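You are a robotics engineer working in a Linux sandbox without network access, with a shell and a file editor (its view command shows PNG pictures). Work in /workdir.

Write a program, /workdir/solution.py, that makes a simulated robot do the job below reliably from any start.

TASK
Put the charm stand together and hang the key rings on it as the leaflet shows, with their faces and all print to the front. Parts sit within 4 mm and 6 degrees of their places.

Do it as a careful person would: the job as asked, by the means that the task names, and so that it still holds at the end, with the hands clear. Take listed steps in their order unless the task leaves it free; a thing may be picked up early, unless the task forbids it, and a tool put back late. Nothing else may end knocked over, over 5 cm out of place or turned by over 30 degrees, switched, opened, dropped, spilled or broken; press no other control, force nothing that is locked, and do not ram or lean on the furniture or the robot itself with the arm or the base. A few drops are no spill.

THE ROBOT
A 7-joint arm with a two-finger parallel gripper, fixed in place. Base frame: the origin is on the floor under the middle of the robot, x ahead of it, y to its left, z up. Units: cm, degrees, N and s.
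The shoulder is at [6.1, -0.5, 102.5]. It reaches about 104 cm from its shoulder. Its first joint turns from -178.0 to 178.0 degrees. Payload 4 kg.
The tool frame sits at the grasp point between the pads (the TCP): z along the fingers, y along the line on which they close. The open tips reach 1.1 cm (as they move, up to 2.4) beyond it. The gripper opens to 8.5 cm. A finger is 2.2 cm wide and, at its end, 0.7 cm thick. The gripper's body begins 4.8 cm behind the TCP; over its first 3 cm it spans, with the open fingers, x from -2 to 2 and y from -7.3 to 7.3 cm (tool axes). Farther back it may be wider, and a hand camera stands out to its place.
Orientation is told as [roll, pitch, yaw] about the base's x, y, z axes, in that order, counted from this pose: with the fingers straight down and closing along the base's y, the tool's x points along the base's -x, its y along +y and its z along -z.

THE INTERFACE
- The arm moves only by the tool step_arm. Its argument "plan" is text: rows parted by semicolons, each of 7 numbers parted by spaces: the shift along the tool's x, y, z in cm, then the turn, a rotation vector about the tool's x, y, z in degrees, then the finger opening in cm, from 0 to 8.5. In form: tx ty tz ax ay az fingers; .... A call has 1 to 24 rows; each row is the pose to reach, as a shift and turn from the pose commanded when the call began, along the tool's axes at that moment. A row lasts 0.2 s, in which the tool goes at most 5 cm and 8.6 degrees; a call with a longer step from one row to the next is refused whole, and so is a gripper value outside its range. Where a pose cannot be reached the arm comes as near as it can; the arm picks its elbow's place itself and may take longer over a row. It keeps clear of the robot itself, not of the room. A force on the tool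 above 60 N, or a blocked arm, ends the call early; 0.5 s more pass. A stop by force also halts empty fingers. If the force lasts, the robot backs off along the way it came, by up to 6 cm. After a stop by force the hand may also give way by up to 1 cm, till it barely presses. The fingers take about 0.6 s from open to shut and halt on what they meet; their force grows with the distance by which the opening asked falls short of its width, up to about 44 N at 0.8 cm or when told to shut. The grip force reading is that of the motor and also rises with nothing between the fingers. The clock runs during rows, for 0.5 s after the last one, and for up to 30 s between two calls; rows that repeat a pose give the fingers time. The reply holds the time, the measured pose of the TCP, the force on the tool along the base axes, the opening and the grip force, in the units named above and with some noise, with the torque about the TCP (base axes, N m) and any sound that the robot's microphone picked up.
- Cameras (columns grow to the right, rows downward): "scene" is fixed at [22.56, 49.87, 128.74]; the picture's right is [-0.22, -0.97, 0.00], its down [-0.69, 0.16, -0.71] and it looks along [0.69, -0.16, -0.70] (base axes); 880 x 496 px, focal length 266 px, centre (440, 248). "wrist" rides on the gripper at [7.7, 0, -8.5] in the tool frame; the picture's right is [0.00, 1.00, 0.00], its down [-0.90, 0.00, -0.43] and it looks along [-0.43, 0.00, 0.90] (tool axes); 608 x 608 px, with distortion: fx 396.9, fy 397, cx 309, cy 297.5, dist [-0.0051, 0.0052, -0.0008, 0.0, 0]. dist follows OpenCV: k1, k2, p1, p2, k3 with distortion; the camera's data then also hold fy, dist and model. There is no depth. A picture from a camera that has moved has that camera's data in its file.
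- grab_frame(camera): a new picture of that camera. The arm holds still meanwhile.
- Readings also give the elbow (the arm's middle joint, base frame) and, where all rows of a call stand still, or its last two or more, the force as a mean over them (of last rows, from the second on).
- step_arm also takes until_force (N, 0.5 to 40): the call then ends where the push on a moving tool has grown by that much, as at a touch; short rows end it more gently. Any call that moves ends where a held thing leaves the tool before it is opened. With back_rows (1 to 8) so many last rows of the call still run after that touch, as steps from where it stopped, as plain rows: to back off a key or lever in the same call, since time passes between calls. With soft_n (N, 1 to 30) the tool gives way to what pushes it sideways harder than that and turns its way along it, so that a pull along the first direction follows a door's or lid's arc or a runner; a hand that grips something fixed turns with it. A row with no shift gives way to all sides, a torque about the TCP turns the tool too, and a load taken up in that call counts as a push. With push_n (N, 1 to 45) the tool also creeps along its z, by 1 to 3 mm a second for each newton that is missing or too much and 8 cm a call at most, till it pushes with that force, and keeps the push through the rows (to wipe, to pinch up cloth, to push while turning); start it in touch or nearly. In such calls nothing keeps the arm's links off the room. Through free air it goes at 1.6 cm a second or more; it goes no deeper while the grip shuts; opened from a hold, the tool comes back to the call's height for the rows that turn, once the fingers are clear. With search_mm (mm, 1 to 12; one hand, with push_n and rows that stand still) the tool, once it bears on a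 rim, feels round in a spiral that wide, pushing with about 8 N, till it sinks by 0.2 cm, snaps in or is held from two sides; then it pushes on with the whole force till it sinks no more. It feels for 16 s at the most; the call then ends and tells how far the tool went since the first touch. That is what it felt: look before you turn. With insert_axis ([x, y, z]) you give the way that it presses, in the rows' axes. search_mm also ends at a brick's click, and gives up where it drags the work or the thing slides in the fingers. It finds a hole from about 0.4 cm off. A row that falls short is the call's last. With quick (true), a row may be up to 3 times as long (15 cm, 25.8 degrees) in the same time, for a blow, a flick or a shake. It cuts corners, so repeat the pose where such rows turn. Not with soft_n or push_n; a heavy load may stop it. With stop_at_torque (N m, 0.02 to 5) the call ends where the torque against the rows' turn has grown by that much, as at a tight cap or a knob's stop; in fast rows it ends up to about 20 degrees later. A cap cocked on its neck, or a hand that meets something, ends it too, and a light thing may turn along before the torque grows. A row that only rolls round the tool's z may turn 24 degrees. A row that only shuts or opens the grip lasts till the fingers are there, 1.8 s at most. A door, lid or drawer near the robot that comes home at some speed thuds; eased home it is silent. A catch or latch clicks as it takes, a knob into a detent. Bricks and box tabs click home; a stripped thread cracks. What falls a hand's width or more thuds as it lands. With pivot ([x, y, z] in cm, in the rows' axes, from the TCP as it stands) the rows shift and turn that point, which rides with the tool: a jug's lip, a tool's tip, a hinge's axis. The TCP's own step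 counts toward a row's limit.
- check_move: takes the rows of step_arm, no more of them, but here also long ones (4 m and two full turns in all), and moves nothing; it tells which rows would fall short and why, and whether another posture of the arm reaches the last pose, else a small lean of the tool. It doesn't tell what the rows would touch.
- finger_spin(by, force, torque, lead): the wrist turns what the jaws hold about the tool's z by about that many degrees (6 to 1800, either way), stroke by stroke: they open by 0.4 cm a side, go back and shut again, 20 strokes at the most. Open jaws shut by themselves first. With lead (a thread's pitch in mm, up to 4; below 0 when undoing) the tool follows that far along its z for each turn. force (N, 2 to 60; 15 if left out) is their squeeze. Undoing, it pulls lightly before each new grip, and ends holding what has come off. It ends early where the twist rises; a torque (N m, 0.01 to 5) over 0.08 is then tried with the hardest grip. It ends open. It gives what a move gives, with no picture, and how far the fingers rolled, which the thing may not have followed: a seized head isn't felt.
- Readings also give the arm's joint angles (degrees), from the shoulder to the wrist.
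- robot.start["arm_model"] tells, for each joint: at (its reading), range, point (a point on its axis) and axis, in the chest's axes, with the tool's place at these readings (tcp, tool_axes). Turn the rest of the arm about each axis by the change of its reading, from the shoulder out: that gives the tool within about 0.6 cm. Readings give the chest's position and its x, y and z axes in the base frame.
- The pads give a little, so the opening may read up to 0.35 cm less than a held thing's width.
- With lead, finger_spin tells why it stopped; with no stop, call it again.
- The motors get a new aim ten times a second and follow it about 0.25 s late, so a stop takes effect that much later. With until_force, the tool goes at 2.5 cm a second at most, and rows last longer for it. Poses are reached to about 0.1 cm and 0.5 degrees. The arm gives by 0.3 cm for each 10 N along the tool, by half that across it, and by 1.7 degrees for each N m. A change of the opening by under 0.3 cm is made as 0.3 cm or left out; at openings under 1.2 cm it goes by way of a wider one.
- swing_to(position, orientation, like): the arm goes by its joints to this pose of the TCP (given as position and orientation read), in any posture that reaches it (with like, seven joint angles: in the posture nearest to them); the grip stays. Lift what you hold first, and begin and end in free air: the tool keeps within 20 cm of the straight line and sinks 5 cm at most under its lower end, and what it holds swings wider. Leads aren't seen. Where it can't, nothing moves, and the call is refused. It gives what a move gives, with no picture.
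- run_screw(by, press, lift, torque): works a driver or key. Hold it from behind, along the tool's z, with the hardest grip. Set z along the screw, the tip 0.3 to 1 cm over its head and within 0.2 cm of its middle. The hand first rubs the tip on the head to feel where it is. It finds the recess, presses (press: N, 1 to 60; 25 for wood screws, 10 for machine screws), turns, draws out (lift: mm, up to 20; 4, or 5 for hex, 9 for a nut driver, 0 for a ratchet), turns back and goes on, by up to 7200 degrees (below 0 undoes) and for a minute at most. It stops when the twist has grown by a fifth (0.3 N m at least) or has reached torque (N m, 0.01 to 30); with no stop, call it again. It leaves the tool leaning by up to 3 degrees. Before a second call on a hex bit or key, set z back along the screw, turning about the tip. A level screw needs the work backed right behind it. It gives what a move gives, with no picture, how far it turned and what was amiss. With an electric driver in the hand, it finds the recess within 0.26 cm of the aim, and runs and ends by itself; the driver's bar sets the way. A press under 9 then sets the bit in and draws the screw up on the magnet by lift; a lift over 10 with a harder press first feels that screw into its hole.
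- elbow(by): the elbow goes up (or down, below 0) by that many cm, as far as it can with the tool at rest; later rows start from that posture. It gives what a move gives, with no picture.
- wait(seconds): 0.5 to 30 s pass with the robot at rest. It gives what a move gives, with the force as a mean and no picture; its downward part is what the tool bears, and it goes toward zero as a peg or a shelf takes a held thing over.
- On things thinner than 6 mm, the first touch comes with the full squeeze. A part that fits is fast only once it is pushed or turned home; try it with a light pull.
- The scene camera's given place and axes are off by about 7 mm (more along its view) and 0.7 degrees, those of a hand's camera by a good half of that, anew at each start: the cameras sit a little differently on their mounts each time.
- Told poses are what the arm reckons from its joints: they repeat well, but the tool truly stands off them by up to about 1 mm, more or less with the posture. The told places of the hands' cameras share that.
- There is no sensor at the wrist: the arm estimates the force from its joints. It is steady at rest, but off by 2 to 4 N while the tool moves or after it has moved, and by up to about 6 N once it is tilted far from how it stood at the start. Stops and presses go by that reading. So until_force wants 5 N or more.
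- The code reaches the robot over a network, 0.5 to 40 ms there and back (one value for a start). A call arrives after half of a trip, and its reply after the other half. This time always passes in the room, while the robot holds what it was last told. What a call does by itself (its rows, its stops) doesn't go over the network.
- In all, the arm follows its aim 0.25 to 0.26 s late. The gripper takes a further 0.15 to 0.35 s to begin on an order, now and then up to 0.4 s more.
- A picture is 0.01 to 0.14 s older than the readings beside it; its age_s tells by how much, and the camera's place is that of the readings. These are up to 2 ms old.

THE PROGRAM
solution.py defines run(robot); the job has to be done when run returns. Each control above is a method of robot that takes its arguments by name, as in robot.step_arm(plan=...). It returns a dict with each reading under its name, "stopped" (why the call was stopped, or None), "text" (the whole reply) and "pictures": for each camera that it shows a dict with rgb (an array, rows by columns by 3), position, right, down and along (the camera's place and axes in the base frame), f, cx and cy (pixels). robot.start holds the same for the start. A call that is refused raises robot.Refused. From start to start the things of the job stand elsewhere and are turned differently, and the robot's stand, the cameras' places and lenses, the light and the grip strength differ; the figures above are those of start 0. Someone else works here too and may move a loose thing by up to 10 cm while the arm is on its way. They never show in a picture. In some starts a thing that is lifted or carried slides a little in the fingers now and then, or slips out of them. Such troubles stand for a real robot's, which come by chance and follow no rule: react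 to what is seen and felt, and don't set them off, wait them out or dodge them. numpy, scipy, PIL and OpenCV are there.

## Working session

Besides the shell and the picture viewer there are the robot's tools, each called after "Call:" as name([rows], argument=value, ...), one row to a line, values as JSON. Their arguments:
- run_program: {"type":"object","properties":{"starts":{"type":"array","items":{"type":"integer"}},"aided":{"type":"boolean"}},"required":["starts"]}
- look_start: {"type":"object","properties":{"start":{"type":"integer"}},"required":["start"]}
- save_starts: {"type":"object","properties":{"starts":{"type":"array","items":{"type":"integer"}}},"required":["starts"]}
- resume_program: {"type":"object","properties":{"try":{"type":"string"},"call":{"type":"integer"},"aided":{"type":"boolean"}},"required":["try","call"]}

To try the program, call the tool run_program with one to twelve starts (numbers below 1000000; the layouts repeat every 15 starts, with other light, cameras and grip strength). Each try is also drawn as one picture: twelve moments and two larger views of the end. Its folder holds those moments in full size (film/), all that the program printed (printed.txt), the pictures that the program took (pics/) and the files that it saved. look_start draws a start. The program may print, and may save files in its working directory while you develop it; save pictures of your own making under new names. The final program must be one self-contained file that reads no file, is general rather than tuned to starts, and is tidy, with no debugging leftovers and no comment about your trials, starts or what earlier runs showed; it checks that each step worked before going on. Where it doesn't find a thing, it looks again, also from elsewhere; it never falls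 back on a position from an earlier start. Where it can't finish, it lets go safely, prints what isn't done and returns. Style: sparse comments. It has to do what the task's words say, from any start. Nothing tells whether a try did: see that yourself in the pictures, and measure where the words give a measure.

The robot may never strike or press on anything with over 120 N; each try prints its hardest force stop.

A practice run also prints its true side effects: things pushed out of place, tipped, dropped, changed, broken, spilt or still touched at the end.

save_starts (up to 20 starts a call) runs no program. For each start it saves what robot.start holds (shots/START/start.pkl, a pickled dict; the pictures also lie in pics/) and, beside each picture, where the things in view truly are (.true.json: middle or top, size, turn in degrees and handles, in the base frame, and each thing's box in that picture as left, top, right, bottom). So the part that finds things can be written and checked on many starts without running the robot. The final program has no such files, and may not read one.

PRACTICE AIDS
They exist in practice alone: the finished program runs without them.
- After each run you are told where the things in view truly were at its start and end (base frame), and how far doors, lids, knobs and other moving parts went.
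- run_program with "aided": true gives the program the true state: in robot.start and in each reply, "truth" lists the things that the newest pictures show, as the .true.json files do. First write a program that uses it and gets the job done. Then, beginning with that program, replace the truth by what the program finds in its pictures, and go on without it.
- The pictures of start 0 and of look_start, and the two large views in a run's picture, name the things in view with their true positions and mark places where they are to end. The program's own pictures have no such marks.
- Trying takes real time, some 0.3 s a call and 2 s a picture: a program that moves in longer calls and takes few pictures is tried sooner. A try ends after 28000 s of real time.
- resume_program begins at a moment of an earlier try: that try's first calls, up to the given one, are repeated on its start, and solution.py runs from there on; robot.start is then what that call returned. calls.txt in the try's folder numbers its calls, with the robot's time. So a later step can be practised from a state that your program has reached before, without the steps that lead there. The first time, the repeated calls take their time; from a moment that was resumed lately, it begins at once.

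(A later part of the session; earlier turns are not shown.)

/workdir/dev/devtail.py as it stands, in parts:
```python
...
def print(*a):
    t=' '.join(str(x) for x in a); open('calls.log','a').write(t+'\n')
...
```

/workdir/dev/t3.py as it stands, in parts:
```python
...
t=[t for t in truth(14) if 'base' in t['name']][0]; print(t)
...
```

View /workdir/pics/a.png

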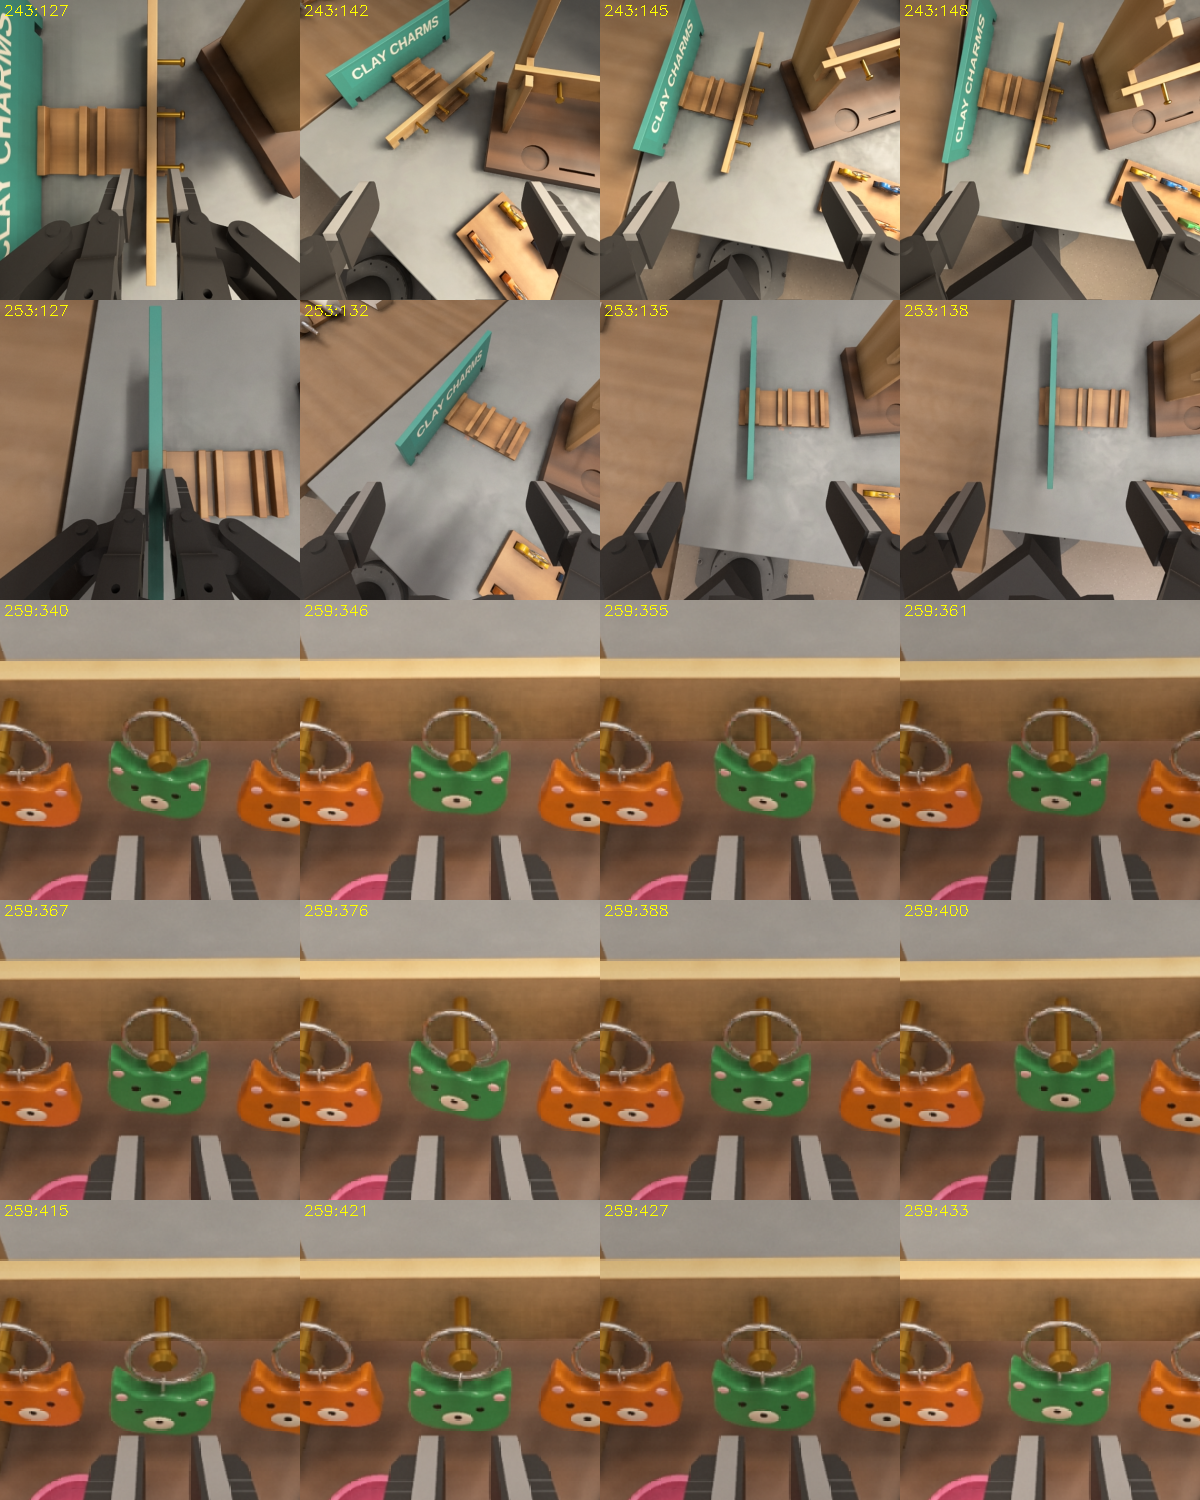

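```bash
cd /workdir && python3 - <<'E'
import ast,re,collections
src=open('solution.py').read(); t=ast.parse(src)
names=collections.Counter(re.findall(r'[A-Za-z_]\w*',src))
top=[]
for n in ast.walk(t):
    if isinstance(n,(ast.FunctionDef,ast.ClassDef)) and names[n.name]<2: print('unused def',n.name)
for n in t.body:
    if isinstance(n,ast.Assign):
        for x in ast.walk(n):
            if isinstance(x,ast.Name) and isinstance(x.ctx,ast.Store) and names[x.id]<2: print('unused const',x.id)
    if isinstance(n,(ast.Import,ast.ImportFrom)):
        for a in n.names:
            if names[(a.asname or a.name)]<2: print('unused import',a.name)
for f in ast.walk(t):
    if isinstance(f,ast.FunctionDef):
        st={x.id for x in ast.walk(f) if isinstance(x,ast.Name) and isinstance(x.ctx,ast.Store)}|{a.arg for a in f.args.args}
        ld={x.id for x in ast.walk(f) if isinstance(x,ast.Name) and isinstance(x.ctx,ast.Load)}
        if st-ld-{'_','self'}: print(f.name,'unused local',st-ld-{'_','self'})
at=collections.Counter(x.attr for x in ast.walk(t) if isinstance(x,ast.Attribute) and isinstance(x.ctx,ast.Load))
for a in {x.attr for x in ast.walk(t) if isinstance(x,ast.Attribute) and isinstance(x.ctx,ast.Store)}:
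    if not at[a]: print('unread attr',a)
E
grep -n "open(\|truth\|pickle\|time.sleep\|imwrite" solution.py; grep -n "#" solution.py | cut -c1-140; sed -n 1,30p solution.py
```

```text
1368:    def room_to_open(self, site, solids):
1915:                    merit = way.merit(min(room, way.room_to_set(site.T, solids), way.room_to_open(site.T, solids)))
21:# ---------------------------------------------------------------- frames
86:# ---------------------------------------------------------------- shapes
196:# ---------------------------------------------------------------- the kit
197:# Each part has x to the right, y to the back and z up from its foot.
328:# Where the leaflet puts the parts, in the base's frame.
339:# ---------------------------------------------------------------- the hand
404:# ---------------------------------------------------------------- pictures
530:    # Parallel edges of the shape that nearly coincide in the picture can't be told apart.
562:        # The share of the visible edges that were found in place; a long edge counts little more than a short one.
571:        # The same share in the direction where it is least; a direction with hardly any edges in sight has no say.
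580:# ---------------------------------------------------------------- finding things
752:# ---------------------------------------------------------------- finding a part that has fallen
965:# ---------------------------------------------------------------- the arm
1156:# ---------------------------------------------------------------- the table and what is on it
1305:# ---------------------------------------------------------------- ways to take and set a part
1442:# ---------------------------------------------------------------- ways for a part that has fallen or is hard to reach
1524:# ---------------------------------------------------------------- sliding the base round
1525:# One finger goes into a slot, the other outside the base's end.
1629:# ---------------------------------------------------------------- the job
1668:    # ---- seeing
1871:    # ---- planning
1931:    # ---- moving
2007:    # ---- the base
2043:    # ---- the parts
2273:    # ---- the whole
"""Builds the charm stand of the leaflet and hangs the key rings on it. Units: cm, degrees, N."""
import contextlib
import copy
import itertools

import cv2
import numpy as np
from scipy import fft, ndimage, sparse
from scipy.sparse.csgraph import dijkstra
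from scipy.spatial import ConvexHull, KDTree
from scipy.spatial.transform import Rotation

X, Y, Z = np.eye(3)
TABLE = 74.0


class Trouble(Exception):
    """A step that can't be done."""


# ---------------------------------------------------------------- frames

def turn(vector):
    return cv2.Rodrigues(np.radians(np.asarray(vector, float)))[0]


def turn_of(R):
    return Rotation.from_matrix(R[:3, :3]).as_rotvec(degrees=True)
```

```bash
cd /workdir && cat dev/src/d_arm.py
```

```text
# ---------------------------------------------------------------- the arm

SHOULDER = np.array([6.0, 0.0, 102.5])
WRIST_BACK, UPPER_ARM, FOREARM = 31.0, 42.08, 31.43
REACH = (24.8, 72.0)
LENS = frame((7.7, 0, -8.45), np.array([[0, -0.9027, -0.4303], [1, 0, 0], [0, -0.4303, 0.9027]]))


def aim(p, azimuth, tilt):
    """Tool frame at p: fingers leaning by `tilt` from straight down towards `azimuth`, camera uppermost."""
    return frame(p, turn(Z * azimuth) @ turn(Y * (180 - tilt)) @ np.diag([-1.0, -1.0, 1.0]))


def aim_eye(eye, azimuth, tilt):
    T = aim((0, 0, 0), azimuth, tilt)
    return frame(eye - carry(T, LENS[:3, 3])) @ T


def bearing(p):
    return np.degrees(np.arctan2(p[1] - SHOULDER[1], p[0] - SHOULDER[0]))


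def reach_margin(T):
    """By how much (cm) the arm, elbow up, can take that tool frame; below 0 if it can't."""
    wrist = T[:3, 3] - WRIST_BACK * T[:3, 2] - SHOULDER
    d = norm(wrist)
    way = wrist / d
    up = Z - way * way[2]
    a = np.arccos(np.clip((d * d + FOREARM ** 2 - UPPER_ARM ** 2) / (2 * d * FOREARM), -1, 1))
    bend = np.degrees(np.arccos(np.clip((way * np.cos(a) - up / norm(up) * np.sin(a)) @ T[:3, 2], -1, 1)))
    return min(REACH[1] - d, d - REACH[0], (112 - bend) / 3)


def between(A, B, t):
    return A @ nudge(gap(A, B) * t)


class Chain:
    """The arm's joints, to foresee the postures that a path leads to."""

    def __init__(self, start):
        model = start['arm_model']
        chest = frame(start['chest position'], np.array(start['chest axes']).T)
        self.at, self.range = np.array(model['at']), np.array(model['range'])
        self.points, self.axes = carry(chest, model['point']), np.array(model['axis']) @ chest[:3, :3].T
        self.tool = chest @ frame(model['tcp'], np.array(model['tool_axes']).T)

    def pose(self, q):
        G, points, axes = np.eye(4), [], []
        for p, axis, angle in zip(self.points, self.axes, q - self.at):
            points.append(carry(G, p))
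            axes.append(G[:3, :3] @ axis)
            R = turn(axis * angle)
            G = G @ frame(p - R @ p, R)
        return G @ self.tool, np.array(points), np.array(axes)

    def follow(self, q, poses):
        """Joint angles and points at each pose, as the joints move the least."""
        angles, joints = [], []
        for goal in poses:
            T, points, axes = self.pose(q)
            J = np.r_[np.cross(axes, T[:3, 3] - points).T / 100, axes.T]
            error = np.r_[(goal[:3, 3] - T[:3, 3]) / 100, np.radians(turn_of(goal[:3, :3] @ T[:3, :3].T))]
            q = q + np.degrees(J.T @ np.linalg.solve(J @ J.T + 1e-4 * np.eye(6), error))
            angles.append(q)
            joints.append(points)
        return np.array(angles), np.array(joints)

    def postures(self, T):
        """Joint angles for T, with the elbow up or some way to either side and the wrist bent either way."""
        found = []
        for side in (0, 0.6, -0.6, 1, -1, 1.3, -1.3):
            q = np.array([bearing(T[:3, 3]) + 60 * side, 40 * abs(side), 70 * side, 95, -40 * side, 60, 10 * side])
            path = [between(self.pose(q)[0], T, min(t, 1)) for t in np.arange(0.1, 1.4, 0.1)]
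            found.append(self.follow(q, path)[0][-1])
        return [wrap(q) for q in found] + [wrap(q * (1, 1, 1, 1, 1, -1, 1) + (0, 0, 0, 0, 180, 0, 180)) for q in found]


class Arm:
    """Moves and pictures. `T` is where the tool truly is by the camera's reckoning, `span` the width of its load."""

    def __init__(self, robot):
        self.robot, self.chain = robot, Chain(robot.start)
        self.parent, self.root, self.seat = None, self, np.eye(4)
        self.mount, self.lens, self.bias = np.eye(4), None, np.eye(4)
        self.note(robot.start)
        self.grip, self.span = min(self.width, 8.5), 0

    def note(self, reading):
        self.told = tool_frame(reading)
        self.aimed = self.told
        self.width = reading['width']
        self.q, self.text = np.array(reading['joint angles'], float), reading['text']
        return reading

    @property
    def T(self):
        return self.told @ self.bias

    @property
    def slipped(self):
        return self.width < self.span - 0.5

    def plan(self, poses):
        """The rows as text; their turns run on beyond half a turn."""
        rows = np.array([[*gap(self.aimed @ self.bias, T), self.grip] for T in poses])
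        for before, now in zip(rows[:, 3:6], rows[1:, 3:6]):
            if norm(now - before) > 200:
                now *= 1 - 360 / norm(now)
        return '; '.join(' '.join('%.3f' % v for v in row) for row in rows)

    def reaches(self, poses):
        """Whether the arm, from its present posture, can go through these poses."""
        picks = np.unique(np.linspace(0, len(poses) - 1, 24).round().astype(int))
        try:
            return 'fall short' not in self.robot.check_move(plan=self.plan([poses[i] for i in picks]))['text']
        except self.robot.Refused:
            return False

    def rows(self, poses, free=True, **options):
        """Rows count from the pose last aimed at; in free air that reckoning is drawn towards the readings."""
        reading = self.note(self.robot.step_arm(plan=self.plan(poses), **options))
        if self.slipped:
            raise Trouble('the load slipped out of the fingers')
        aimed = poses[-1] @ inv(self.bias)
        d = gap(aimed, self.told)
        if not (reading['stopped'] or 'push_n' in options or 'out of reach' in self.text):
            resting = free and len(poses) > 2 and np.allclose(poses[-1], poses[-3])
            gain = 0.3 if norm(d[:3]) < 0.15 and norm(d[3:]) < 0.55 else 0.9
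            self.aimed = between(aimed, self.told, resting * gain)
        return reading

    def trace(self, waypoints, step, angle):
        """Rows along the waypoints, starting and ending gently."""
        points = [self.aimed @ self.bias, *waypoints]
        gaps = [gap(A, B) for A, B in zip(points, points[1:])]
        ends = np.r_[0, np.cumsum([max(norm(d[:3]) / step, norm(d[3:]) / angle, 1e-6) for d in gaps])]
        pace = np.ones(1)
        while pace.sum() < ends[-1]:
            i = np.arange(len(pace) + 1)
            pace = np.minimum(1.0, 0.4 * (1 + np.minimum(i, i[::-1])))
        out = []
        for s in np.cumsum(pace) / pace.sum() * ends[-1]:
            k = min(np.searchsorted(ends, s, 'right'), len(gaps)) - 1
            out.append(points[k] @ nudge(gaps[k] * (s - ends[k]) / (ends[k + 1] - ends[k])))
        return out

    def move(self, *waypoints, step=4.0, angle=7.0, rest=2, free=True, **options):
        """True if the move ran to its end."""
        poses = self.trace(waypoints, step, angle)
        poses += poses[-1:] * rest
        while poses:
            count = len(poses) if len(poses) <= 22 else min(22, len(poses) - 4)
            part, poses = poses[:count], poses[count:]
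            d = gap(self.aimed @ self.bias, part[0])
            if norm(d[:3]) > 4.9 or norm(d[3:]) > 8.5:
                part.insert(0, part[0] @ nudge(gap(part[0], self.aimed @ self.bias) / 2))
            if self.rows(part, free, **options)['stopped'] or span([self.T, part[-1]])[-1] > 5:
                return False
        return True

    def fingers(self, opening):
        self.grip = opening
        self.rows([self.aimed @ self.bias] * 3, free=False)

    def repose(self, T, kind):
        """Swings to T in that kind of posture, if need be by way of a pose in which the wrist is straight."""
        azimuth = np.clip(bearing(T[:3, 3]), 0, 35)
        straight = aim(SHOULDER * (1, 1, 0) + 64 * heading(azimuth) + 123 * Z, azimuth, 66)
        last = T, self.chain.postures(T)[kind]
        detour = [(straight, self.q), (straight, self.chain.postures(straight)[kind]), last]
        return self.swing(*last) and np.abs(self.q - last[1])[4:].max() < 90 or all(self.swing(*leg) for leg in detour)

    def swing(self, T, posture):
        """False if the arm finds no way there."""
        orientation = Rotation.from_matrix(T[:3, :3] @ DOWNWARD).as_euler('xyz', degrees=True).tolist()
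        try:
            self.note(self.robot.swing_to(position=T[:3, 3].tolist(), orientation=orientation, like=posture.tolist()))
        except self.robot.Refused:
            return False
        return True

    def picture(self):
        view = View(self.robot.grab_frame(camera='wrist')['pictures']['wrist'], self.told, self.width, self.mount)
        if self.lens is not None:
            view.tool = view.cam @ inv(self.lens)
            view.remount(self.mount)
            self.bias = inv(self.told) @ view.tool
        return view
```

Call:
run_program(starts=[260,261,262,263,264,265,266,267,268,269,270,271])

```text
start 260: the program ran to its end; ended at 747 s after 517 calls; force stops 0; side effects: none; picture: runs/055_start260/film.png
truly, at the start (base frame, cm): slotted stand base middle [63.7, 38.6, 75.2], turned -28.0 degrees; stepped side panel middle [82.3, 22.7, 85.4], turned -20.0 degrees; stepped side panel middle [89.4, 20.2, 85.4], turned -20.0 degrees; peg rail middle [40.5, 43.8, 76.1], turned 49.0 degrees; peg rail middle [36.0, 47.8, 76.1], turned 49.0 degrees; header sign middle [30.5, 52.6, 78.4], turned 49.0 degrees; price tag middle [70.6, 15.5, 76.5], turned -58.0 degrees; pink clay dish middle [63.3, 11.8, 75.1], turned -65.0 degrees; green clay dish middle [74.7, -6.3, 75.1], turned 152.0 degrees; orange cat key ring middle [38.2, 30.1, 77.3], turned -49.0 degrees; green cat key ring middle [50.4, 16.1, 77.3], turned -49.0 degrees; orange cat key ring middle [42.2, 25.4, 77.3], turned -49.0 degrees; green cat key ring middle [46.3, 20.7, 77.3], turned -49.0 degrees; blue bear key ring middle [46.8, 29.4, 77.3], turned -49.0 degrees; yellow bear key ring middle [50.8, 24.7, 77.3], turned -49.0 degrees; blue bear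 key ring middle [54.9, 20.0, 77.3], turned -49.0 degrees
truly, at the end (base frame, cm): slotted stand base middle [63.7, 38.4, 75.2], turned -14.0 degrees; stepped side panel middle [75.3, 38.6, 85.4], turned -14.0 degrees; stepped side panel middle [53.6, 44.1, 85.4], turned -14.0 degrees; peg rail middle [64.4, 41.0, 95.1], turned -14.0 degrees; peg rail middle [63.4, 37.2, 86.3], turned -14.0 degrees; header sign middle [65.3, 44.8, 97.5], turned -14.0 degrees; price tag middle [62.1, 32.0, 77.5], turned -14.0 degrees; pink clay dish middle [56.4, 34.6, 77.0], turned -20.0 degrees; green clay dish middle [68.4, 31.5, 77.0], turned -161.0 degrees; orange cat key ring middle [56.0, 38.6, 84.4], turned -17.0 degrees; green cat key ring middle [60.8, 37.4, 84.4], turned -17.0 degrees; orange cat key ring middle [65.6, 36.1, 84.4], turned -14.0 degrees; green cat key ring middle [70.5, 34.8, 84.4], turned -13.0 degrees; blue bear key ring middle [66.7, 40.0, 93.2], turned -14.0 degrees; yellow bear key ring middle [61.8, 41.3, 93.2], turned -16.0 degrees; blue bear key ring middle [56.9, 42.4, 93.2], turned -14.0 degrees
The stand is built and the key rings are hung.

start 261: the program ran to its end; ended at 844 s after 642 calls; force stops 0; side effects: none; picture: runs/055_start261/film.png
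truly, at the start (base frame, cm): slotted stand base middle [70.3, 33.5, 75.2], turned 53.0 degrees; stepped side panel middle [83.2, 15.2, 85.4], turned -57.0 degrees; stepped side panel middle [87.4, 8.8, 85.4], turned -57.0 degrees; peg rail middle [41.4, 36.5, 76.1], turned 31.0 degrees; peg rail middle [38.3, 41.7, 76.1], turned 31.0 degrees; header sign middle [34.6, 48.0, 78.4], turned 31.0 degrees; price tag middle [72.2, 9.2, 76.5], turned -22.0 degrees; pink clay dish middle [78.0, -12.5, 75.1], turned -81.0 degrees; green clay dish middle [69.6, -4.1, 75.1], turned 39.0 degrees; orange cat key ring middle [44.2, 25.3, 77.3], turned -61.0 degrees; green cat key ring middle [53.2, 9.0, 77.3], turned -61.0 degrees; orange cat key ring middle [47.2, 19.8, 77.3], turned -61.0 degrees; green cat key ring middle [50.2, 14.4, 77.3], turned -61.0 degrees; blue bear key ring middle [52.5, 22.7, 77.3], turned -61.0 degrees; yellow bear key ring middle [55.4, 17.3, 77.3], turned -61.0 degrees; blue bear key ring middle [58.4, 11.9, 77.3], turned -61.0 degrees
truly, at the end (base frame, cm): slotted stand base middle [69.5, 33.7, 75.2], turned -12.0 degrees; stepped side panel middle [81.1, 34.4, 85.4], turned -12.0 degrees; stepped side panel middle [59.2, 39.0, 85.4], turned -12.0 degrees; peg rail middle [70.0, 36.4, 95.1], turned -12.0 degrees; peg rail middle [69.2, 32.5, 86.3], turned -12.0 degrees; header sign middle [70.8, 40.2, 97.5], turned -12.0 degrees; price tag middle [68.2, 27.3, 77.5], turned -12.0 degrees; pink clay dish middle [62.3, 29.7, 77.0], turned -36.0 degrees; green clay dish middle [74.6, 27.1, 77.0], turned 93.0 degrees; orange cat key ring middle [61.8, 33.7, 84.4], turned -11.0 degrees; green cat key ring middle [66.6, 32.5, 84.4], turned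 -12.0 degrees; orange cat key ring middle [71.7, 31.4, 84.4], turned -10.0 degrees; green cat key ring middle [76.6, 30.4, 84.4], turned -11.0 degrees; blue bear key ring middle [72.3, 35.4, 93.2], turned -12.0 degrees; yellow bear key ring middle [77.2, 34.4, 93.2], turned -12.0 degrees; blue bear key ring middle [62.5, 37.5, 93.2], turned -13.0 degrees
Trouble: the arm was stopped on its way.
Trouble: the arm was stopped on its way.
Trouble: the arm was stopped on its way.
Trouble: the arm was stopped on its way.
The stand is built and the key rings are hung.

start 262: the program ran to its end; ended at 712 s after 509 calls; force stops 0; side effects: none; picture: runs/055_start262/film.png
truly, at the start (base frame, cm): slotted stand base middle [68.8, 32.1, 75.2], turned -49.0 degrees; stepped side panel middle [82.6, 15.4, 85.4], turned -41.0 degrees; stepped side panel middle [88.3, 10.4, 85.4], turned -41.0 degrees; peg rail middle [40.6, 40.1, 76.1], turned 46.0 degrees; peg rail middle [36.3, 44.3, 76.1], turned 46.0 degrees; header sign middle [31.1, 49.4, 78.4], turned 46.0 degrees; price tag middle [75.0, 3.8, 76.5], turned -37.0 degrees; pink clay dish middle [83.5, -1.2, 75.1], turned 68.0 degrees; green clay dish middle [63.6, -0.9, 75.1], turned -90.0 degrees; orange cat key ring middle [43.6, 25.4, 77.3], turned -55.0 degrees; green cat key ring middle [54.2, 10.1, 77.3], turned -55.0 degrees; orange cat key ring middle [47.1, 20.3, 77.3], turned -55.0 degrees; green cat key ring middle [50.6, 15.2, 77.3], turned -55.0 degrees; blue bear key ring middle [52.0, 23.7, 77.3], turned -55.0 degrees; yellow bear key ring middle [55.6, 18.6, 77.3], turned -55.0 degrees; blue bear key ring middle [59.1, 13.5, 77.3], turned -55.0 degrees
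truly, at the end (base frame, cm): slotted stand base middle [66.7, 36.0, 75.2], turned -14.0 degrees; stepped side panel middle [78.3, 36.1, 85.4], turned -14.0 degrees; stepped side panel middle [56.6, 41.7, 85.4], turned -14.0 degrees; peg rail middle [67.3, 38.6, 95.1], turned -14.0 degrees; peg rail middle [66.3, 34.7, 86.3], turned -14.0 degrees; header sign middle [68.3, 42.4, 97.5], turned -14.0 degrees; price tag middle [65.1, 29.6, 77.5], turned -14.0 degrees; pink clay dish middle [59.2, 32.2, 77.0], turned 127.0 degrees; green clay dish middle [71.3, 29.1, 77.0], turned -38.0 degrees; orange cat key ring middle [58.9, 36.1, 84.4], turned -16.0 degrees; green cat key ring middle [63.8, 34.9, 84.4], turned -14.0 degrees; orange cat key ring middle [68.7, 33.8, 84.4], turned -14.0 degrees; green cat key ring middle [73.6, 32.4, 84.4], turned -12.0 degrees; blue bear key ring middle [69.6, 37.6, 93.2], turned -14.0 degrees; yellow bear key ring middle [64.8, 38.9, 93.2], turned -16.0 degrees; blue bear key ring middle [60.0, 39.9, 93.2], turned -17.0 degrees
The stand is built and the key rings are hung.

start 263: the program ran to its end; ended at 768 s after 527 calls; force stops 0; side effects: none; picture: runs/055_start263/film.png
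truly, at the start (base frame, cm): slotted stand base middle [65.7, 33.1, 75.2], turned -44.0 degrees; stepped side panel middle [76.6, 17.6, 85.4], turned -39.0 degrees; stepped side panel middle [82.4, 12.8, 85.4], turned -39.0 degrees; peg rail middle [52.6, 49.9, 76.1], turned 47.0 degrees; peg rail middle [48.2, 53.9, 76.1], turned 47.0 degrees; header sign middle [42.8, 58.9, 78.4], turned 47.0 degrees; price tag middle [72.3, 6.3, 76.5], turned -12.0 degrees; pink clay dish middle [67.7, -5.0, 75.1], turned 126.0 degrees; green clay dish middle [101.3, 13.1, 75.1], turned -131.0 degrees; orange cat key ring middle [43.4, 20.7, 77.3], turned -35.0 degrees; green cat key ring middle [58.5, 9.9, 77.3], turned -35.0 degrees; orange cat key ring middle [48.4, 17.1, 77.3], turned -35.0 degrees; green cat key ring middle [53.5, 13.5, 77.3], turned -35.0 degrees; blue bear key ring middle [51.9, 22.0, 77.3], turned -35.0 degrees; yellow bear key ring middle [56.9, 18.4, 77.3], turned -35.0 degrees; blue bear key ring middle [62.0, 14.8, 77.3], turned -35.0 degrees
truly, at the end (base frame, cm): slotted stand base middle [61.6, 31.9, 75.2], turned -30.0 degrees; stepped side panel middle [72.8, 29.0, 85.4], turned -30.0 degrees; stepped side panel middle [53.4, 40.1, 85.4], turned -30.0 degrees; peg rail middle [63.0, 34.3, 95.1], turned -30.0 degrees; peg rail middle [61.0, 30.8, 86.3], turned -30.0 degrees; header sign middle [64.9, 37.7, 97.5], turned -30.0 degrees; price tag middle [58.4, 26.2, 77.5], turned -30.0 degrees; pink clay dish middle [53.5, 30.3, 77.0], turned 155.0 degrees; green clay dish middle [64.4, 24.1, 77.0], turned -86.0 degrees; orange cat key ring middle [63.1, 29.2, 84.4], turned -29.0 degrees; green cat key ring middle [67.2, 26.6, 84.4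], turned -29.0 degrees; orange cat key ring middle [54.3, 34.1, 84.4], turned -29.0 degrees; green cat key ring middle [58.5, 31.7, 84.4], turned -31.0 degrees; blue bear key ring middle [56.2, 37.6, 93.2], turned -31.0 degrees; yellow bear key ring middle [60.5, 35.2, 93.2], turned -28.0 degrees; blue bear key ring middle [65.0, 32.6, 93.2], turned -29.0 degrees
The stand is built and the key rings are hung.

start 264: the program ran to its end; ended at 715 s after 495 calls; force stops 0; side effects: none; picture: runs/055_start264/film.png
truly, at the start (base frame, cm): slotted stand base middle [56.2, 38.9, 75.2], turned -3.0 degrees; stepped side panel middle [75.0, 25.1, 85.4], turned -48.0 degrees; stepped side panel middle [80.1, 19.4, 85.4], turned -48.0 degrees; peg rail middle [33.8, 46.8, 76.1], turned 44.0 degrees; peg rail middle [29.6, 51.2, 76.1], turned 44.0 degrees; header sign middle [24.6, 56.5, 78.4], turned 44.0 degrees; price tag middle [61.6, 8.7, 76.5], turned -23.0 degrees; pink clay dish middle [70.5, -6.5, 75.1], turned 152.0 degrees; green clay dish middle [82.9, 8.2, 75.1], turned -160.0 degrees; orange cat key ring middle [26.8, 26.3, 77.3], turned -48.0 degrees; green cat key ring middle [39.2, 12.5, 77.3], turned -48.0 degrees; orange cat key ring middle [30.9, 21.7, 77.3], turned -48.0 degrees; green cat key ring middle [35.1, 17.1, 77.3], turned -48.0 degrees; blue bear key ring middle [35.4, 25.7, 77.3], turned -48.0 degrees; yellow bear key ring middle [39.5, 21.1, 77.3], turned -48.0 degrees; blue bear key ring middle [43.7, 16.5, 77.3], turned -48.0 degrees
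truly, at the end (base frame, cm): slotted stand base middle [56.2, 39.0, 75.2], turned -3.0 degrees; stepped side panel middle [67.5, 41.5, 85.4], turned -3.0 degrees; stepped side panel middle [45.2, 42.6, 85.4], turned -3.0 degrees; peg rail middle [56.3, 41.7, 95.1], turned -3.0 degrees; peg rail middle [56.1, 37.7, 86.3], turned -3.0 degrees; header sign middle [56.5, 45.6, 97.5], turned -3.0 degrees; price tag middle [55.8, 32.4, 77.5], turned -3.0 degrees; pink clay dish middle [49.7, 33.9, 77.0], turned -151.0 degrees; green clay dish middle [62.1, 33.3, 77.0], turned -103.0 degrees; orange cat key ring middle [48.6, 37.7, 84.4], turned -1.0 degrees; green cat key ring middle [53.5, 37.5, 84.4], turned -2.0 degrees; orange cat key ring middle [58.6, 37.3, 84.4], turned -2.0 degrees; green cat key ring middle [63.5, 36.9, 84.4], turned -1.0 degrees; blue bear key ring middle [58.8, 41.2, 93.2], turned -3.0 degrees; yellow bear key ring middle [63.9, 41.0, 93.2], turned -2.0 degrees; blue bear key ring middle [48.7, 41.6, 93.2], turned -5.0 degrees
The stand is built and the key rings are hung.

start 265: the program ran to its end; ended at 778 s after 539 calls; force stops 0; side effects: none; picture: runs/055_start265/film.png
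truly, at the start (base frame, cm): slotted stand base middle [66.3, 41.8, 75.2], turned 166.0 degrees; stepped side panel middle [82.4, 21.9, 85.4], turned -77.0 degrees; stepped side panel middle [84.1, 14.5, 85.4], turned -77.0 degrees; peg rail middle [44.3, 49.8, 76.1], turned 43.0 degrees; peg rail middle [40.3, 54.2, 76.1], turned 43.0 degrees; header sign middle [35.3, 59.5, 78.4], turned 43.0 degrees; price tag middle [73.0, 7.7, 76.5], turned -62.0 degrees; pink clay dish middle [67.0, 0.7, 75.1], turned -153.0 degrees; green clay dish middle [76.8, -6.2, 75.1], turned 99.0 degrees; orange cat key ring middle [44.2, 24.4, 77.3], turned -47.0 degrees; green cat key ring middle [56.9, 10.8, 77.3], turned -47.0 degrees; orange cat key ring middle [48.4, 19.9, 77.3], turned -47.0 degrees; green cat key ring middle [52.7, 15.3, 77.3], turned -47.0 degrees; blue bear key ring middle [52.8, 24.0, 77.3], turned -47.0 degrees; yellow bear key ring middle [57.0, 19.4, 77.3], turned -47.0 degrees; blue bear key ring middle [61.3, 14.9, 77.3], turned -47.0 degrees
truly, at the end (base frame, cm): slotted stand base middle [64.5, 40.5, 75.2], turned -7.0 degrees; stepped side panel middle [76.0, 42.1, 85.4], turned -7.0 degrees; stepped side panel middle [53.7, 44.8, 85.4], turned -7.0 degrees; peg rail middle [64.8, 43.2, 95.1], turned -7.0 degrees; peg rail middle [64.3, 39.2, 86.3], turned -7.0 degrees; header sign middle [65.3, 47.1, 97.5], turned -7.0 degrees; price tag middle [63.7, 33.9, 77.5], turned -7.0 degrees; pink clay dish middle [57.6, 35.8, 77.0], turned -101.0 degrees; green clay dish middle [70.0, 34.3, 77.0], turned 156.0 degrees; orange cat key ring middle [66.7, 38.5, 84.4], turned -7.0 degrees; green cat key ring middle [71.7, 37.9, 84.4], turned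 -7.0 degrees; orange cat key ring middle [56.8, 39.7, 84.4], turned -8.0 degrees; green cat key ring middle [61.8, 39.2, 84.4], turned -8.0 degrees; blue bear key ring middle [57.4, 43.6, 93.2], turned -10.0 degrees; yellow bear key ring middle [62.2, 43.2, 93.2], turned -7.0 degrees; blue bear key ring middle [67.2, 42.4, 93.2], turned -7.0 degrees
The stand is built and the key rings are hung.

start 266: the program ran to its end; ended at 761 s after 528 calls; force stops 0; side effects: none; picture: runs/055_start266/film.png
truly, at the start (base frame, cm): slotted stand base middle [62.3, 33.5, 75.2], turned 133.0 degrees; stepped side panel middle [86.0, 31.3, 85.4], turned -48.0 degrees; stepped side panel middle [91.0, 25.6, 85.4], turned -48.0 degrees; peg rail middle [39.9, 43.3, 76.1], turned 21.0 degrees; peg rail middle [37.7, 48.8, 76.1], turned 21.0 degrees; header sign middle [35.0, 55.7, 78.4], turned 21.0 degrees; price tag middle [78.1, 19.9, 76.5], turned -70.0 degrees; pink clay dish middle [72.9, 8.9, 75.1], turned -91.0 degrees; green clay dish middle [74.6, -7.4, 75.1], turned -120.0 degrees; orange cat key ring middle [45.0, 24.1, 77.3], turned -53.0 degrees; green cat key ring middle [56.2, 9.3, 77.3], turned -53.0 degrees; orange cat key ring middle [48.7, 19.2, 77.3], turned -53.0 degrees; green cat key ring middle [52.5, 14.2, 77.3], turned -53.0 degrees; blue bear key ring middle [53.5, 22.8, 77.3], turned -53.0 degrees; yellow bear key ring middle [57.3, 17.8, 77.3], turned -53.0 degrees; blue bear key ring middle [61.0, 12.9, 77.3], turned -53.0 degrees
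truly, at the end (base frame, cm): slotted stand base middle [66.3, 38.0, 75.2], turned -10.0 degrees; stepped side panel middle [77.9, 38.9, 85.4], turned -10.0 degrees; stepped side panel middle [55.9, 43.0, 85.4], turned -10.0 degrees; peg rail middle [66.8, 40.7, 95.1], turned -10.0 degrees; peg rail middle [66.1, 36.7, 86.3], turned -10.0 degrees; header sign middle [67.5, 44.5, 97.5], turned -10.0 degrees; price tag middle [65.2, 31.5, 77.5], turned -10.0 degrees; pink clay dish middle [59.1, 33.9, 77.0], turned -44.0 degrees; green clay dish middle [71.6, 31.6, 77.0], turned -68.0 degrees; orange cat key ring middle [58.6, 37.7, 84.4], turned -10.0 degrees; green cat key ring middle [63.6, 36.7, 84.4], turned -12.0 degrees; orange cat key ring middle [68.5, 35.7, 84.4], turned -14.0 degrees; green cat key ring middle [73.3, 35.0, 84.4], turned -10.0 degrees; blue bear key ring middle [59.3, 41.7, 93.2], turned -12.0 degrees; yellow bear key ring middle [64.2, 40.7, 93.2], turned -13.0 degrees; blue bear key ring middle [69.1, 39.9, 93.2], turned -10.0 degrees
The stand is built and the key rings are hung.

start 267: the program ran to its end; ended at 747 s after 536 calls; force stops 0; side effects: none; picture: runs/055_start267/film.png
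truly, at the start (base frame, cm): slotted stand base middle [65.3, 41.8, 75.2], turned -49.0 degrees; stepped side panel middle [74.8, 20.4, 85.4], turned -26.0 degrees; stepped side panel middle [81.6, 17.0, 85.4], turned -26.0 degrees; peg rail middle [46.1, 48.1, 76.1], turned 48.0 degrees; peg rail middle [41.7, 52.2, 76.1], turned 48.0 degrees; header sign middle [36.3, 57.1, 78.4], turned 48.0 degrees; price tag middle [69.3, 9.0, 76.5], turned -6.0 degrees; pink clay dish middle [76.3, -2.0, 75.1], turned -163.0 degrees; green clay dish middle [53.7, 29.6, 75.1], turned 95.0 degrees; orange cat key ring middle [34.2, 24.1, 77.3], turned -37.0 degrees; green cat key ring middle [49.1, 12.9, 77.3], turned -37.0 degrees; orange cat key ring middle [39.1, 20.4, 77.3], turned -37.0 degrees; green cat key ring middle [44.1, 16.6, 77.3], turned -37.0 degrees; blue bear key ring middle [42.8, 25.1, 77.3], turned -37.0 degrees; yellow bear key ring middle [47.7, 21.4, 77.3], turned -37.0 degrees; blue bear key ring middle [52.7, 17.7, 77.3], turned -37.0 degrees
truly, at the end (base frame, cm): slotted stand base middle [61.6, 41.1, 75.2], turned -13.0 degrees; stepped side panel middle [73.2, 41.4, 85.4], turned -13.0 degrees; stepped side panel middle [51.4, 46.6, 85.4], turned -13.0 degrees; peg rail middle [62.2, 43.7, 95.1], turned -13.0 degrees; peg rail middle [61.3, 39.8, 86.3], turned -13.0 degrees; header sign middle [63.1, 47.5, 97.5], turned -13.0 degrees; price tag middle [60.1, 34.6, 77.5], turned -13.0 degrees; pink clay dish middle [54.3, 37.2, 77.0], turned -117.0 degrees; green clay dish middle [66.4, 34.3, 77.0], turned 141.0 degrees; orange cat key ring middle [63.7, 38.9, 84.4], turned -13.0 degrees; green cat key ring middle [58.8, 39.9, 84.4],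 turned -13.0 degrees; orange cat key ring middle [53.8, 41.1, 84.4], turned -14.0 degrees; green cat key ring middle [68.5, 37.6, 84.4], turned -17.0 degrees; blue bear key ring middle [64.5, 42.8, 93.2], turned -14.0 degrees; yellow bear key ring middle [59.6, 43.9, 93.2], turned -16.0 degrees; blue bear key ring middle [54.8, 45.2, 93.2], turned -14.0 degrees
The stand is built and the key rings are hung.

start 268: the program ran to its end; ended at 690 s after 486 calls; force stops 0; side effects: none; picture: runs/055_start268/film.png
truly, at the start (base frame, cm): slotted stand base middle [71.5, 28.0, 75.2], turned -127.0 degrees; stepped side panel middle [75.6, 6.4, 85.4], turned -42.0 degrees; stepped side panel middle [81.2, 1.3, 85.4], turned -42.0 degrees; peg rail middle [48.4, 34.0, 76.1], turned 51.0 degrees; peg rail middle [43.8, 37.8, 76.1], turned 51.0 degrees; header sign middle [38.1, 42.4, 78.4], turned 51.0 degrees; price tag middle [70.0, -8.8, 76.5], turned -51.0 degrees; pink clay dish middle [73.8, -18.7, 75.1], turned -19.0 degrees; green clay dish middle [89.3, -4.4, 75.1], turned 52.0 degrees; orange cat key ring middle [41.0, 12.5, 77.3], turned -43.0 degrees; green cat key ring middle [54.6, -0.2, 77.3], turned -43.0 degrees; orange cat key ring middle [45.6, 8.2, 77.3], turned -43.0 degrees; green cat key ring middle [50.1, 4.0, 77.3], turned -43.0 degrees; blue bear key ring middle [49.7, 12.6, 77.3], turned -43.0 degrees; yellow bear key ring middle [54.2, 8.4, 77.3], turned -43.0 degrees; blue bear key ring middle [58.7, 4.1, 77.3], turned -43.0 degrees
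truly, at the end (base frame, cm): slotted stand base middle [65.8, 26.4, 75.2], turned -32.0 degrees; stepped side panel middle [76.9, 23.0, 85.4], turned -32.0 degrees; stepped side panel middle [57.9, 34.8, 85.4], turned -32.0 degrees; peg rail middle [67.2, 28.7, 95.1], turned -32.0 degrees; peg rail middle [65.1, 25.3, 86.3], turned -32.0 degrees; header sign middle [69.3, 32.0, 97.5], turned -32.0 degrees; price tag middle [62.4, 20.8, 77.5], turned -32.0 degrees; pink clay dish middle [57.6, 25.0, 77.0], turned 9.0 degrees; green clay dish middle [68.3, 18.4, 77.0], turned 82.0 degrees; orange cat key ring middle [67.1, 23.6, 84.4], turned -32.0 degrees; green cat key ring middle [71.3, 20.9, 84.4], turned -32.0 degrees; orange cat key ring middle [58.5, 28.8, 84.4], turned -33.0 degrees; green cat key ring middle [62.8, 26.2, 84.4], turned -32.0 degrees; blue bear key ring middle [69.1, 26.9, 93.2], turned -31.0 degrees; yellow bear key ring middle [64.7, 29.5, 93.2], turned -35.0 degrees; blue bear key ring middle [60.6, 32.1, 93.2], turned -35.0 degrees
The stand is built and the key rings are hung.

start 269: the program ran to its end; ended at 723 s after 522 calls; force stops 0; side effects: none; picture: runs/055_start269/film.png
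truly, at the start (base frame, cm): slotted stand base middle [61.3, 37.9, 75.2], turned 60.0 degrees; stepped side panel middle [76.7, 20.1, 85.4], turned -49.0 degrees; stepped side panel middle [81.7, 14.4, 85.4], turned -49.0 degrees; peg rail middle [34.8, 38.4, 76.1], turned 31.0 degrees; peg rail middle [31.6, 43.5, 76.1], turned 31.0 degrees; header sign middle [27.8, 49.8, 78.4], turned 31.0 degrees; price tag middle [65.7, 7.5, 76.5], turned -20.0 degrees; pink clay dish middle [82.1, 3.6, 75.1], turned 70.0 degrees; green clay dish middle [68.1, -8.3, 75.1], turned -157.0 degrees; orange cat key ring middle [39.8, 20.5, 77.3], turned -42.0 degrees; green cat key ring middle [53.6, 8.0, 77.3], turned -42.0 degrees; orange cat key ring middle [44.4, 16.3, 77.3], turned -42.0 degrees; green cat key ring middle [49.0, 12.1, 77.3], turned -42.0 degrees; blue bear key ring middle [48.4, 20.7, 77.3], turned -42.0 degrees; yellow bear key ring middle [53.0, 16.6, 77.3], turned -42.0 degrees; blue bear key ring middle [57.6, 12.4, 77.3], turned -42.0 degrees
truly, at the end (base frame, cm): slotted stand base middle [62.5, 38.2, 75.2], turned -13.0 degrees; stepped side panel middle [74.1, 38.6, 85.4], turned -13.0 degrees; stepped side panel middle [52.3, 43.7, 85.4], turned -13.0 degrees; peg rail middle [63.1, 40.9, 95.1], turned -13.0 degrees; peg rail middle [62.2, 37.0, 86.3], turned -13.0 degrees; header sign middle [64.0, 44.7, 97.5], turned -13.0 degrees; price tag middle [60.9, 31.8, 77.5], turned -13.0 degrees; pink clay dish middle [55.1, 34.4, 77.0], turned 113.0 degrees; green clay dish middle [67.3, 31.5, 77.0], turned -108.0 degrees; orange cat key ring middle [54.8, 38.3, 84.4], turned -13.0 degrees; green cat key ring middle [59.6, 37.1, 84.4], turned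 -13.0 degrees; orange cat key ring middle [64.4, 35.9, 84.4], turned -14.0 degrees; green cat key ring middle [69.4, 34.7, 84.4], turned -14.0 degrees; blue bear key ring middle [65.3, 39.8, 93.2], turned -14.0 degrees; yellow bear key ring middle [60.6, 41.0, 93.2], turned -16.0 degrees; blue bear key ring middle [55.6, 42.1, 93.2], turned -16.0 degrees
The stand is built and the key rings are hung.

start 270: the program ran to its end; ended at 657 s after 469 calls; force stops 0; side effects: none; picture: runs/055_start270/film.png
truly, at the start (base frame, cm): slotted stand base middle [64.3, 31.9, 75.2], turned -32.0 degrees; stepped side panel middle [84.2, 20.0, 85.4], turned -74.0 degrees; stepped side panel middle [86.2, 12.7, 85.4], turned -74.0 degrees; peg rail middle [43.1, 41.3, 76.1], turned 41.0 degrees; peg rail middle [39.1, 45.9, 76.1], turned 41.0 degrees; header sign middle [34.3, 51.4, 78.4], turned 41.0 degrees; price tag middle [69.1, 5.0, 76.5], turned -45.0 degrees; pink clay dish middle [73.6, -7.9, 75.1], turned -110.0 degrees; green clay dish middle [67.1, -2.8, 75.1], turned 66.0 degrees; orange cat key ring middle [44.4, 19.3, 77.3], turned -44.0 degrees; green cat key ring middle [57.7, 6.3, 77.3], turned -44.0 degrees; orange cat key ring middle [48.9, 14.9, 77.3], turned -44.0 degrees; green cat key ring middle [53.3, 10.6, 77.3], turned -44.0 degrees; blue bear key ring middle [53.1, 19.2, 77.3], turned -44.0 degrees; yellow bear key ring middle [57.5, 14.9, 77.3], turned -44.0 degrees; blue bear key ring middle [61.9, 10.5, 77.3], turned -44.0 degrees
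truly, at the end (base frame, cm): slotted stand base middle [64.3, 31.9, 75.2], turned -32.0 degrees; stepped side panel middle [75.4, 28.6, 85.4], turned -32.0 degrees; stepped side panel middle [56.4, 40.4, 85.4], turned -32.0 degrees; peg rail middle [65.8, 34.2, 95.1], turned -32.0 degrees; peg rail middle [63.6, 30.8, 86.3], turned -32.0 degrees; header sign middle [67.8, 37.5, 97.5], turned -32.0 degrees; price tag middle [60.9, 26.3, 77.5], turned -32.0 degrees; pink clay dish middle [56.2, 30.5, 77.0], turned -82.0 degrees; green clay dish middle [66.7, 24.0, 77.0], turned 94.0 degrees; orange cat key ring middle [65.5, 29.2, 84.4], turned -32.0 degrees; green cat key ring middle [69.8, 26.5, 84.4], turned -32.0 degrees; orange cat key ring middle [57.0, 34.5, 84.4], turned -32.0 degrees; green cat key ring middle [61.2, 31.8, 84.4], turned -33.0 degrees; blue bear key ring middle [59.1, 37.8, 93.2], turned -35.0 degrees; yellow bear key ring middle [63.4, 35.3, 93.2], turned -32.0 degrees; blue bear key ring middle [67.6, 32.6, 93.2], turned -32.0 degrees
The stand is built and the key rings are hung.

start 271: the program ran to its end; ended at 736 s after 534 calls; force stops 0; side effects: none; picture: runs/055_start271/film.png
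truly, at the start (base frame, cm): slotted stand base middle [62.4, 38.4, 75.2], turned 62.0 degrees; stepped side panel middle [73.6, 18.0, 85.4], turned -39.0 degrees; stepped side panel middle [79.6, 13.3, 85.4], turned -39.0 degrees; peg rail middle [32.8, 38.3, 76.1], turned 50.0 degrees; peg rail middle [28.2, 42.1, 76.1], turned 50.0 degrees; header sign middle [22.6, 46.8, 78.4], turned 50.0 degrees; price tag middle [57.2, 9.4, 76.5], turned -31.0 degrees; pink clay dish middle [73.6, 0.7, 75.1], turned -130.0 degrees; green clay dish middle [51.5, -0.5, 75.1], turned 35.0 degrees; orange cat key ring middle [32.0, 21.8, 77.3], turned -27.0 degrees; green cat key ring middle [48.5, 13.3, 77.3], turned -27.0 degrees; orange cat key ring middle [37.5, 19.0, 77.3], turned -27.0 degrees; green cat key ring middle [43.0, 16.1, 77.3], turned -27.0 degrees; blue bear key ring middle [40.3, 24.3, 77.3], turned -27.0 degrees; yellow bear key ring middle [45.8, 21.4, 77.3], turned -27.0 degrees; blue bear key ring middle [51.3, 18.6, 77.3], turned -27.0 degrees
truly, at the end (base frame, cm): slotted stand base middle [61.4, 39.7, 75.2], turned -13.0 degrees; stepped side panel middle [73.0, 40.2, 85.4], turned -13.0 degrees; stepped side panel middle [51.1, 45.1, 85.4], turned -13.0 degrees; peg rail middle [62.0, 42.3, 95.1], turned -13.0 degrees; peg rail middle [61.1, 38.4, 86.3], turned -13.0 degrees; header sign middle [62.8, 46.1, 97.5], turned -13.0 degrees; price tag middle [59.9, 33.2, 77.5], turned -13.0 degrees; pink clay dish middle [54.1, 35.8, 77.0], turned -83.0 degrees; green clay dish middle [66.4, 33.0, 77.0], turned 70.0 degrees; orange cat key ring middle [63.5, 37.4, 84.4], turned -12.0 degrees; green cat key ring middle [58.6, 38.5, 84.4], turned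 -13.0 degrees; orange cat key ring middle [53.6, 39.7, 84.4], turned -15.0 degrees; green cat key ring middle [68.2, 36.2, 84.4], turned -11.0 degrees; blue bear key ring middle [64.4, 41.3, 93.2], turned -10.0 degrees; yellow bear key ring middle [59.3, 42.4, 93.3], turned -17.0 degrees; blue bear key ring middle [54.5, 43.5, 93.2], turned -13.0 degrees
The stand is built and the key rings are hung.
```

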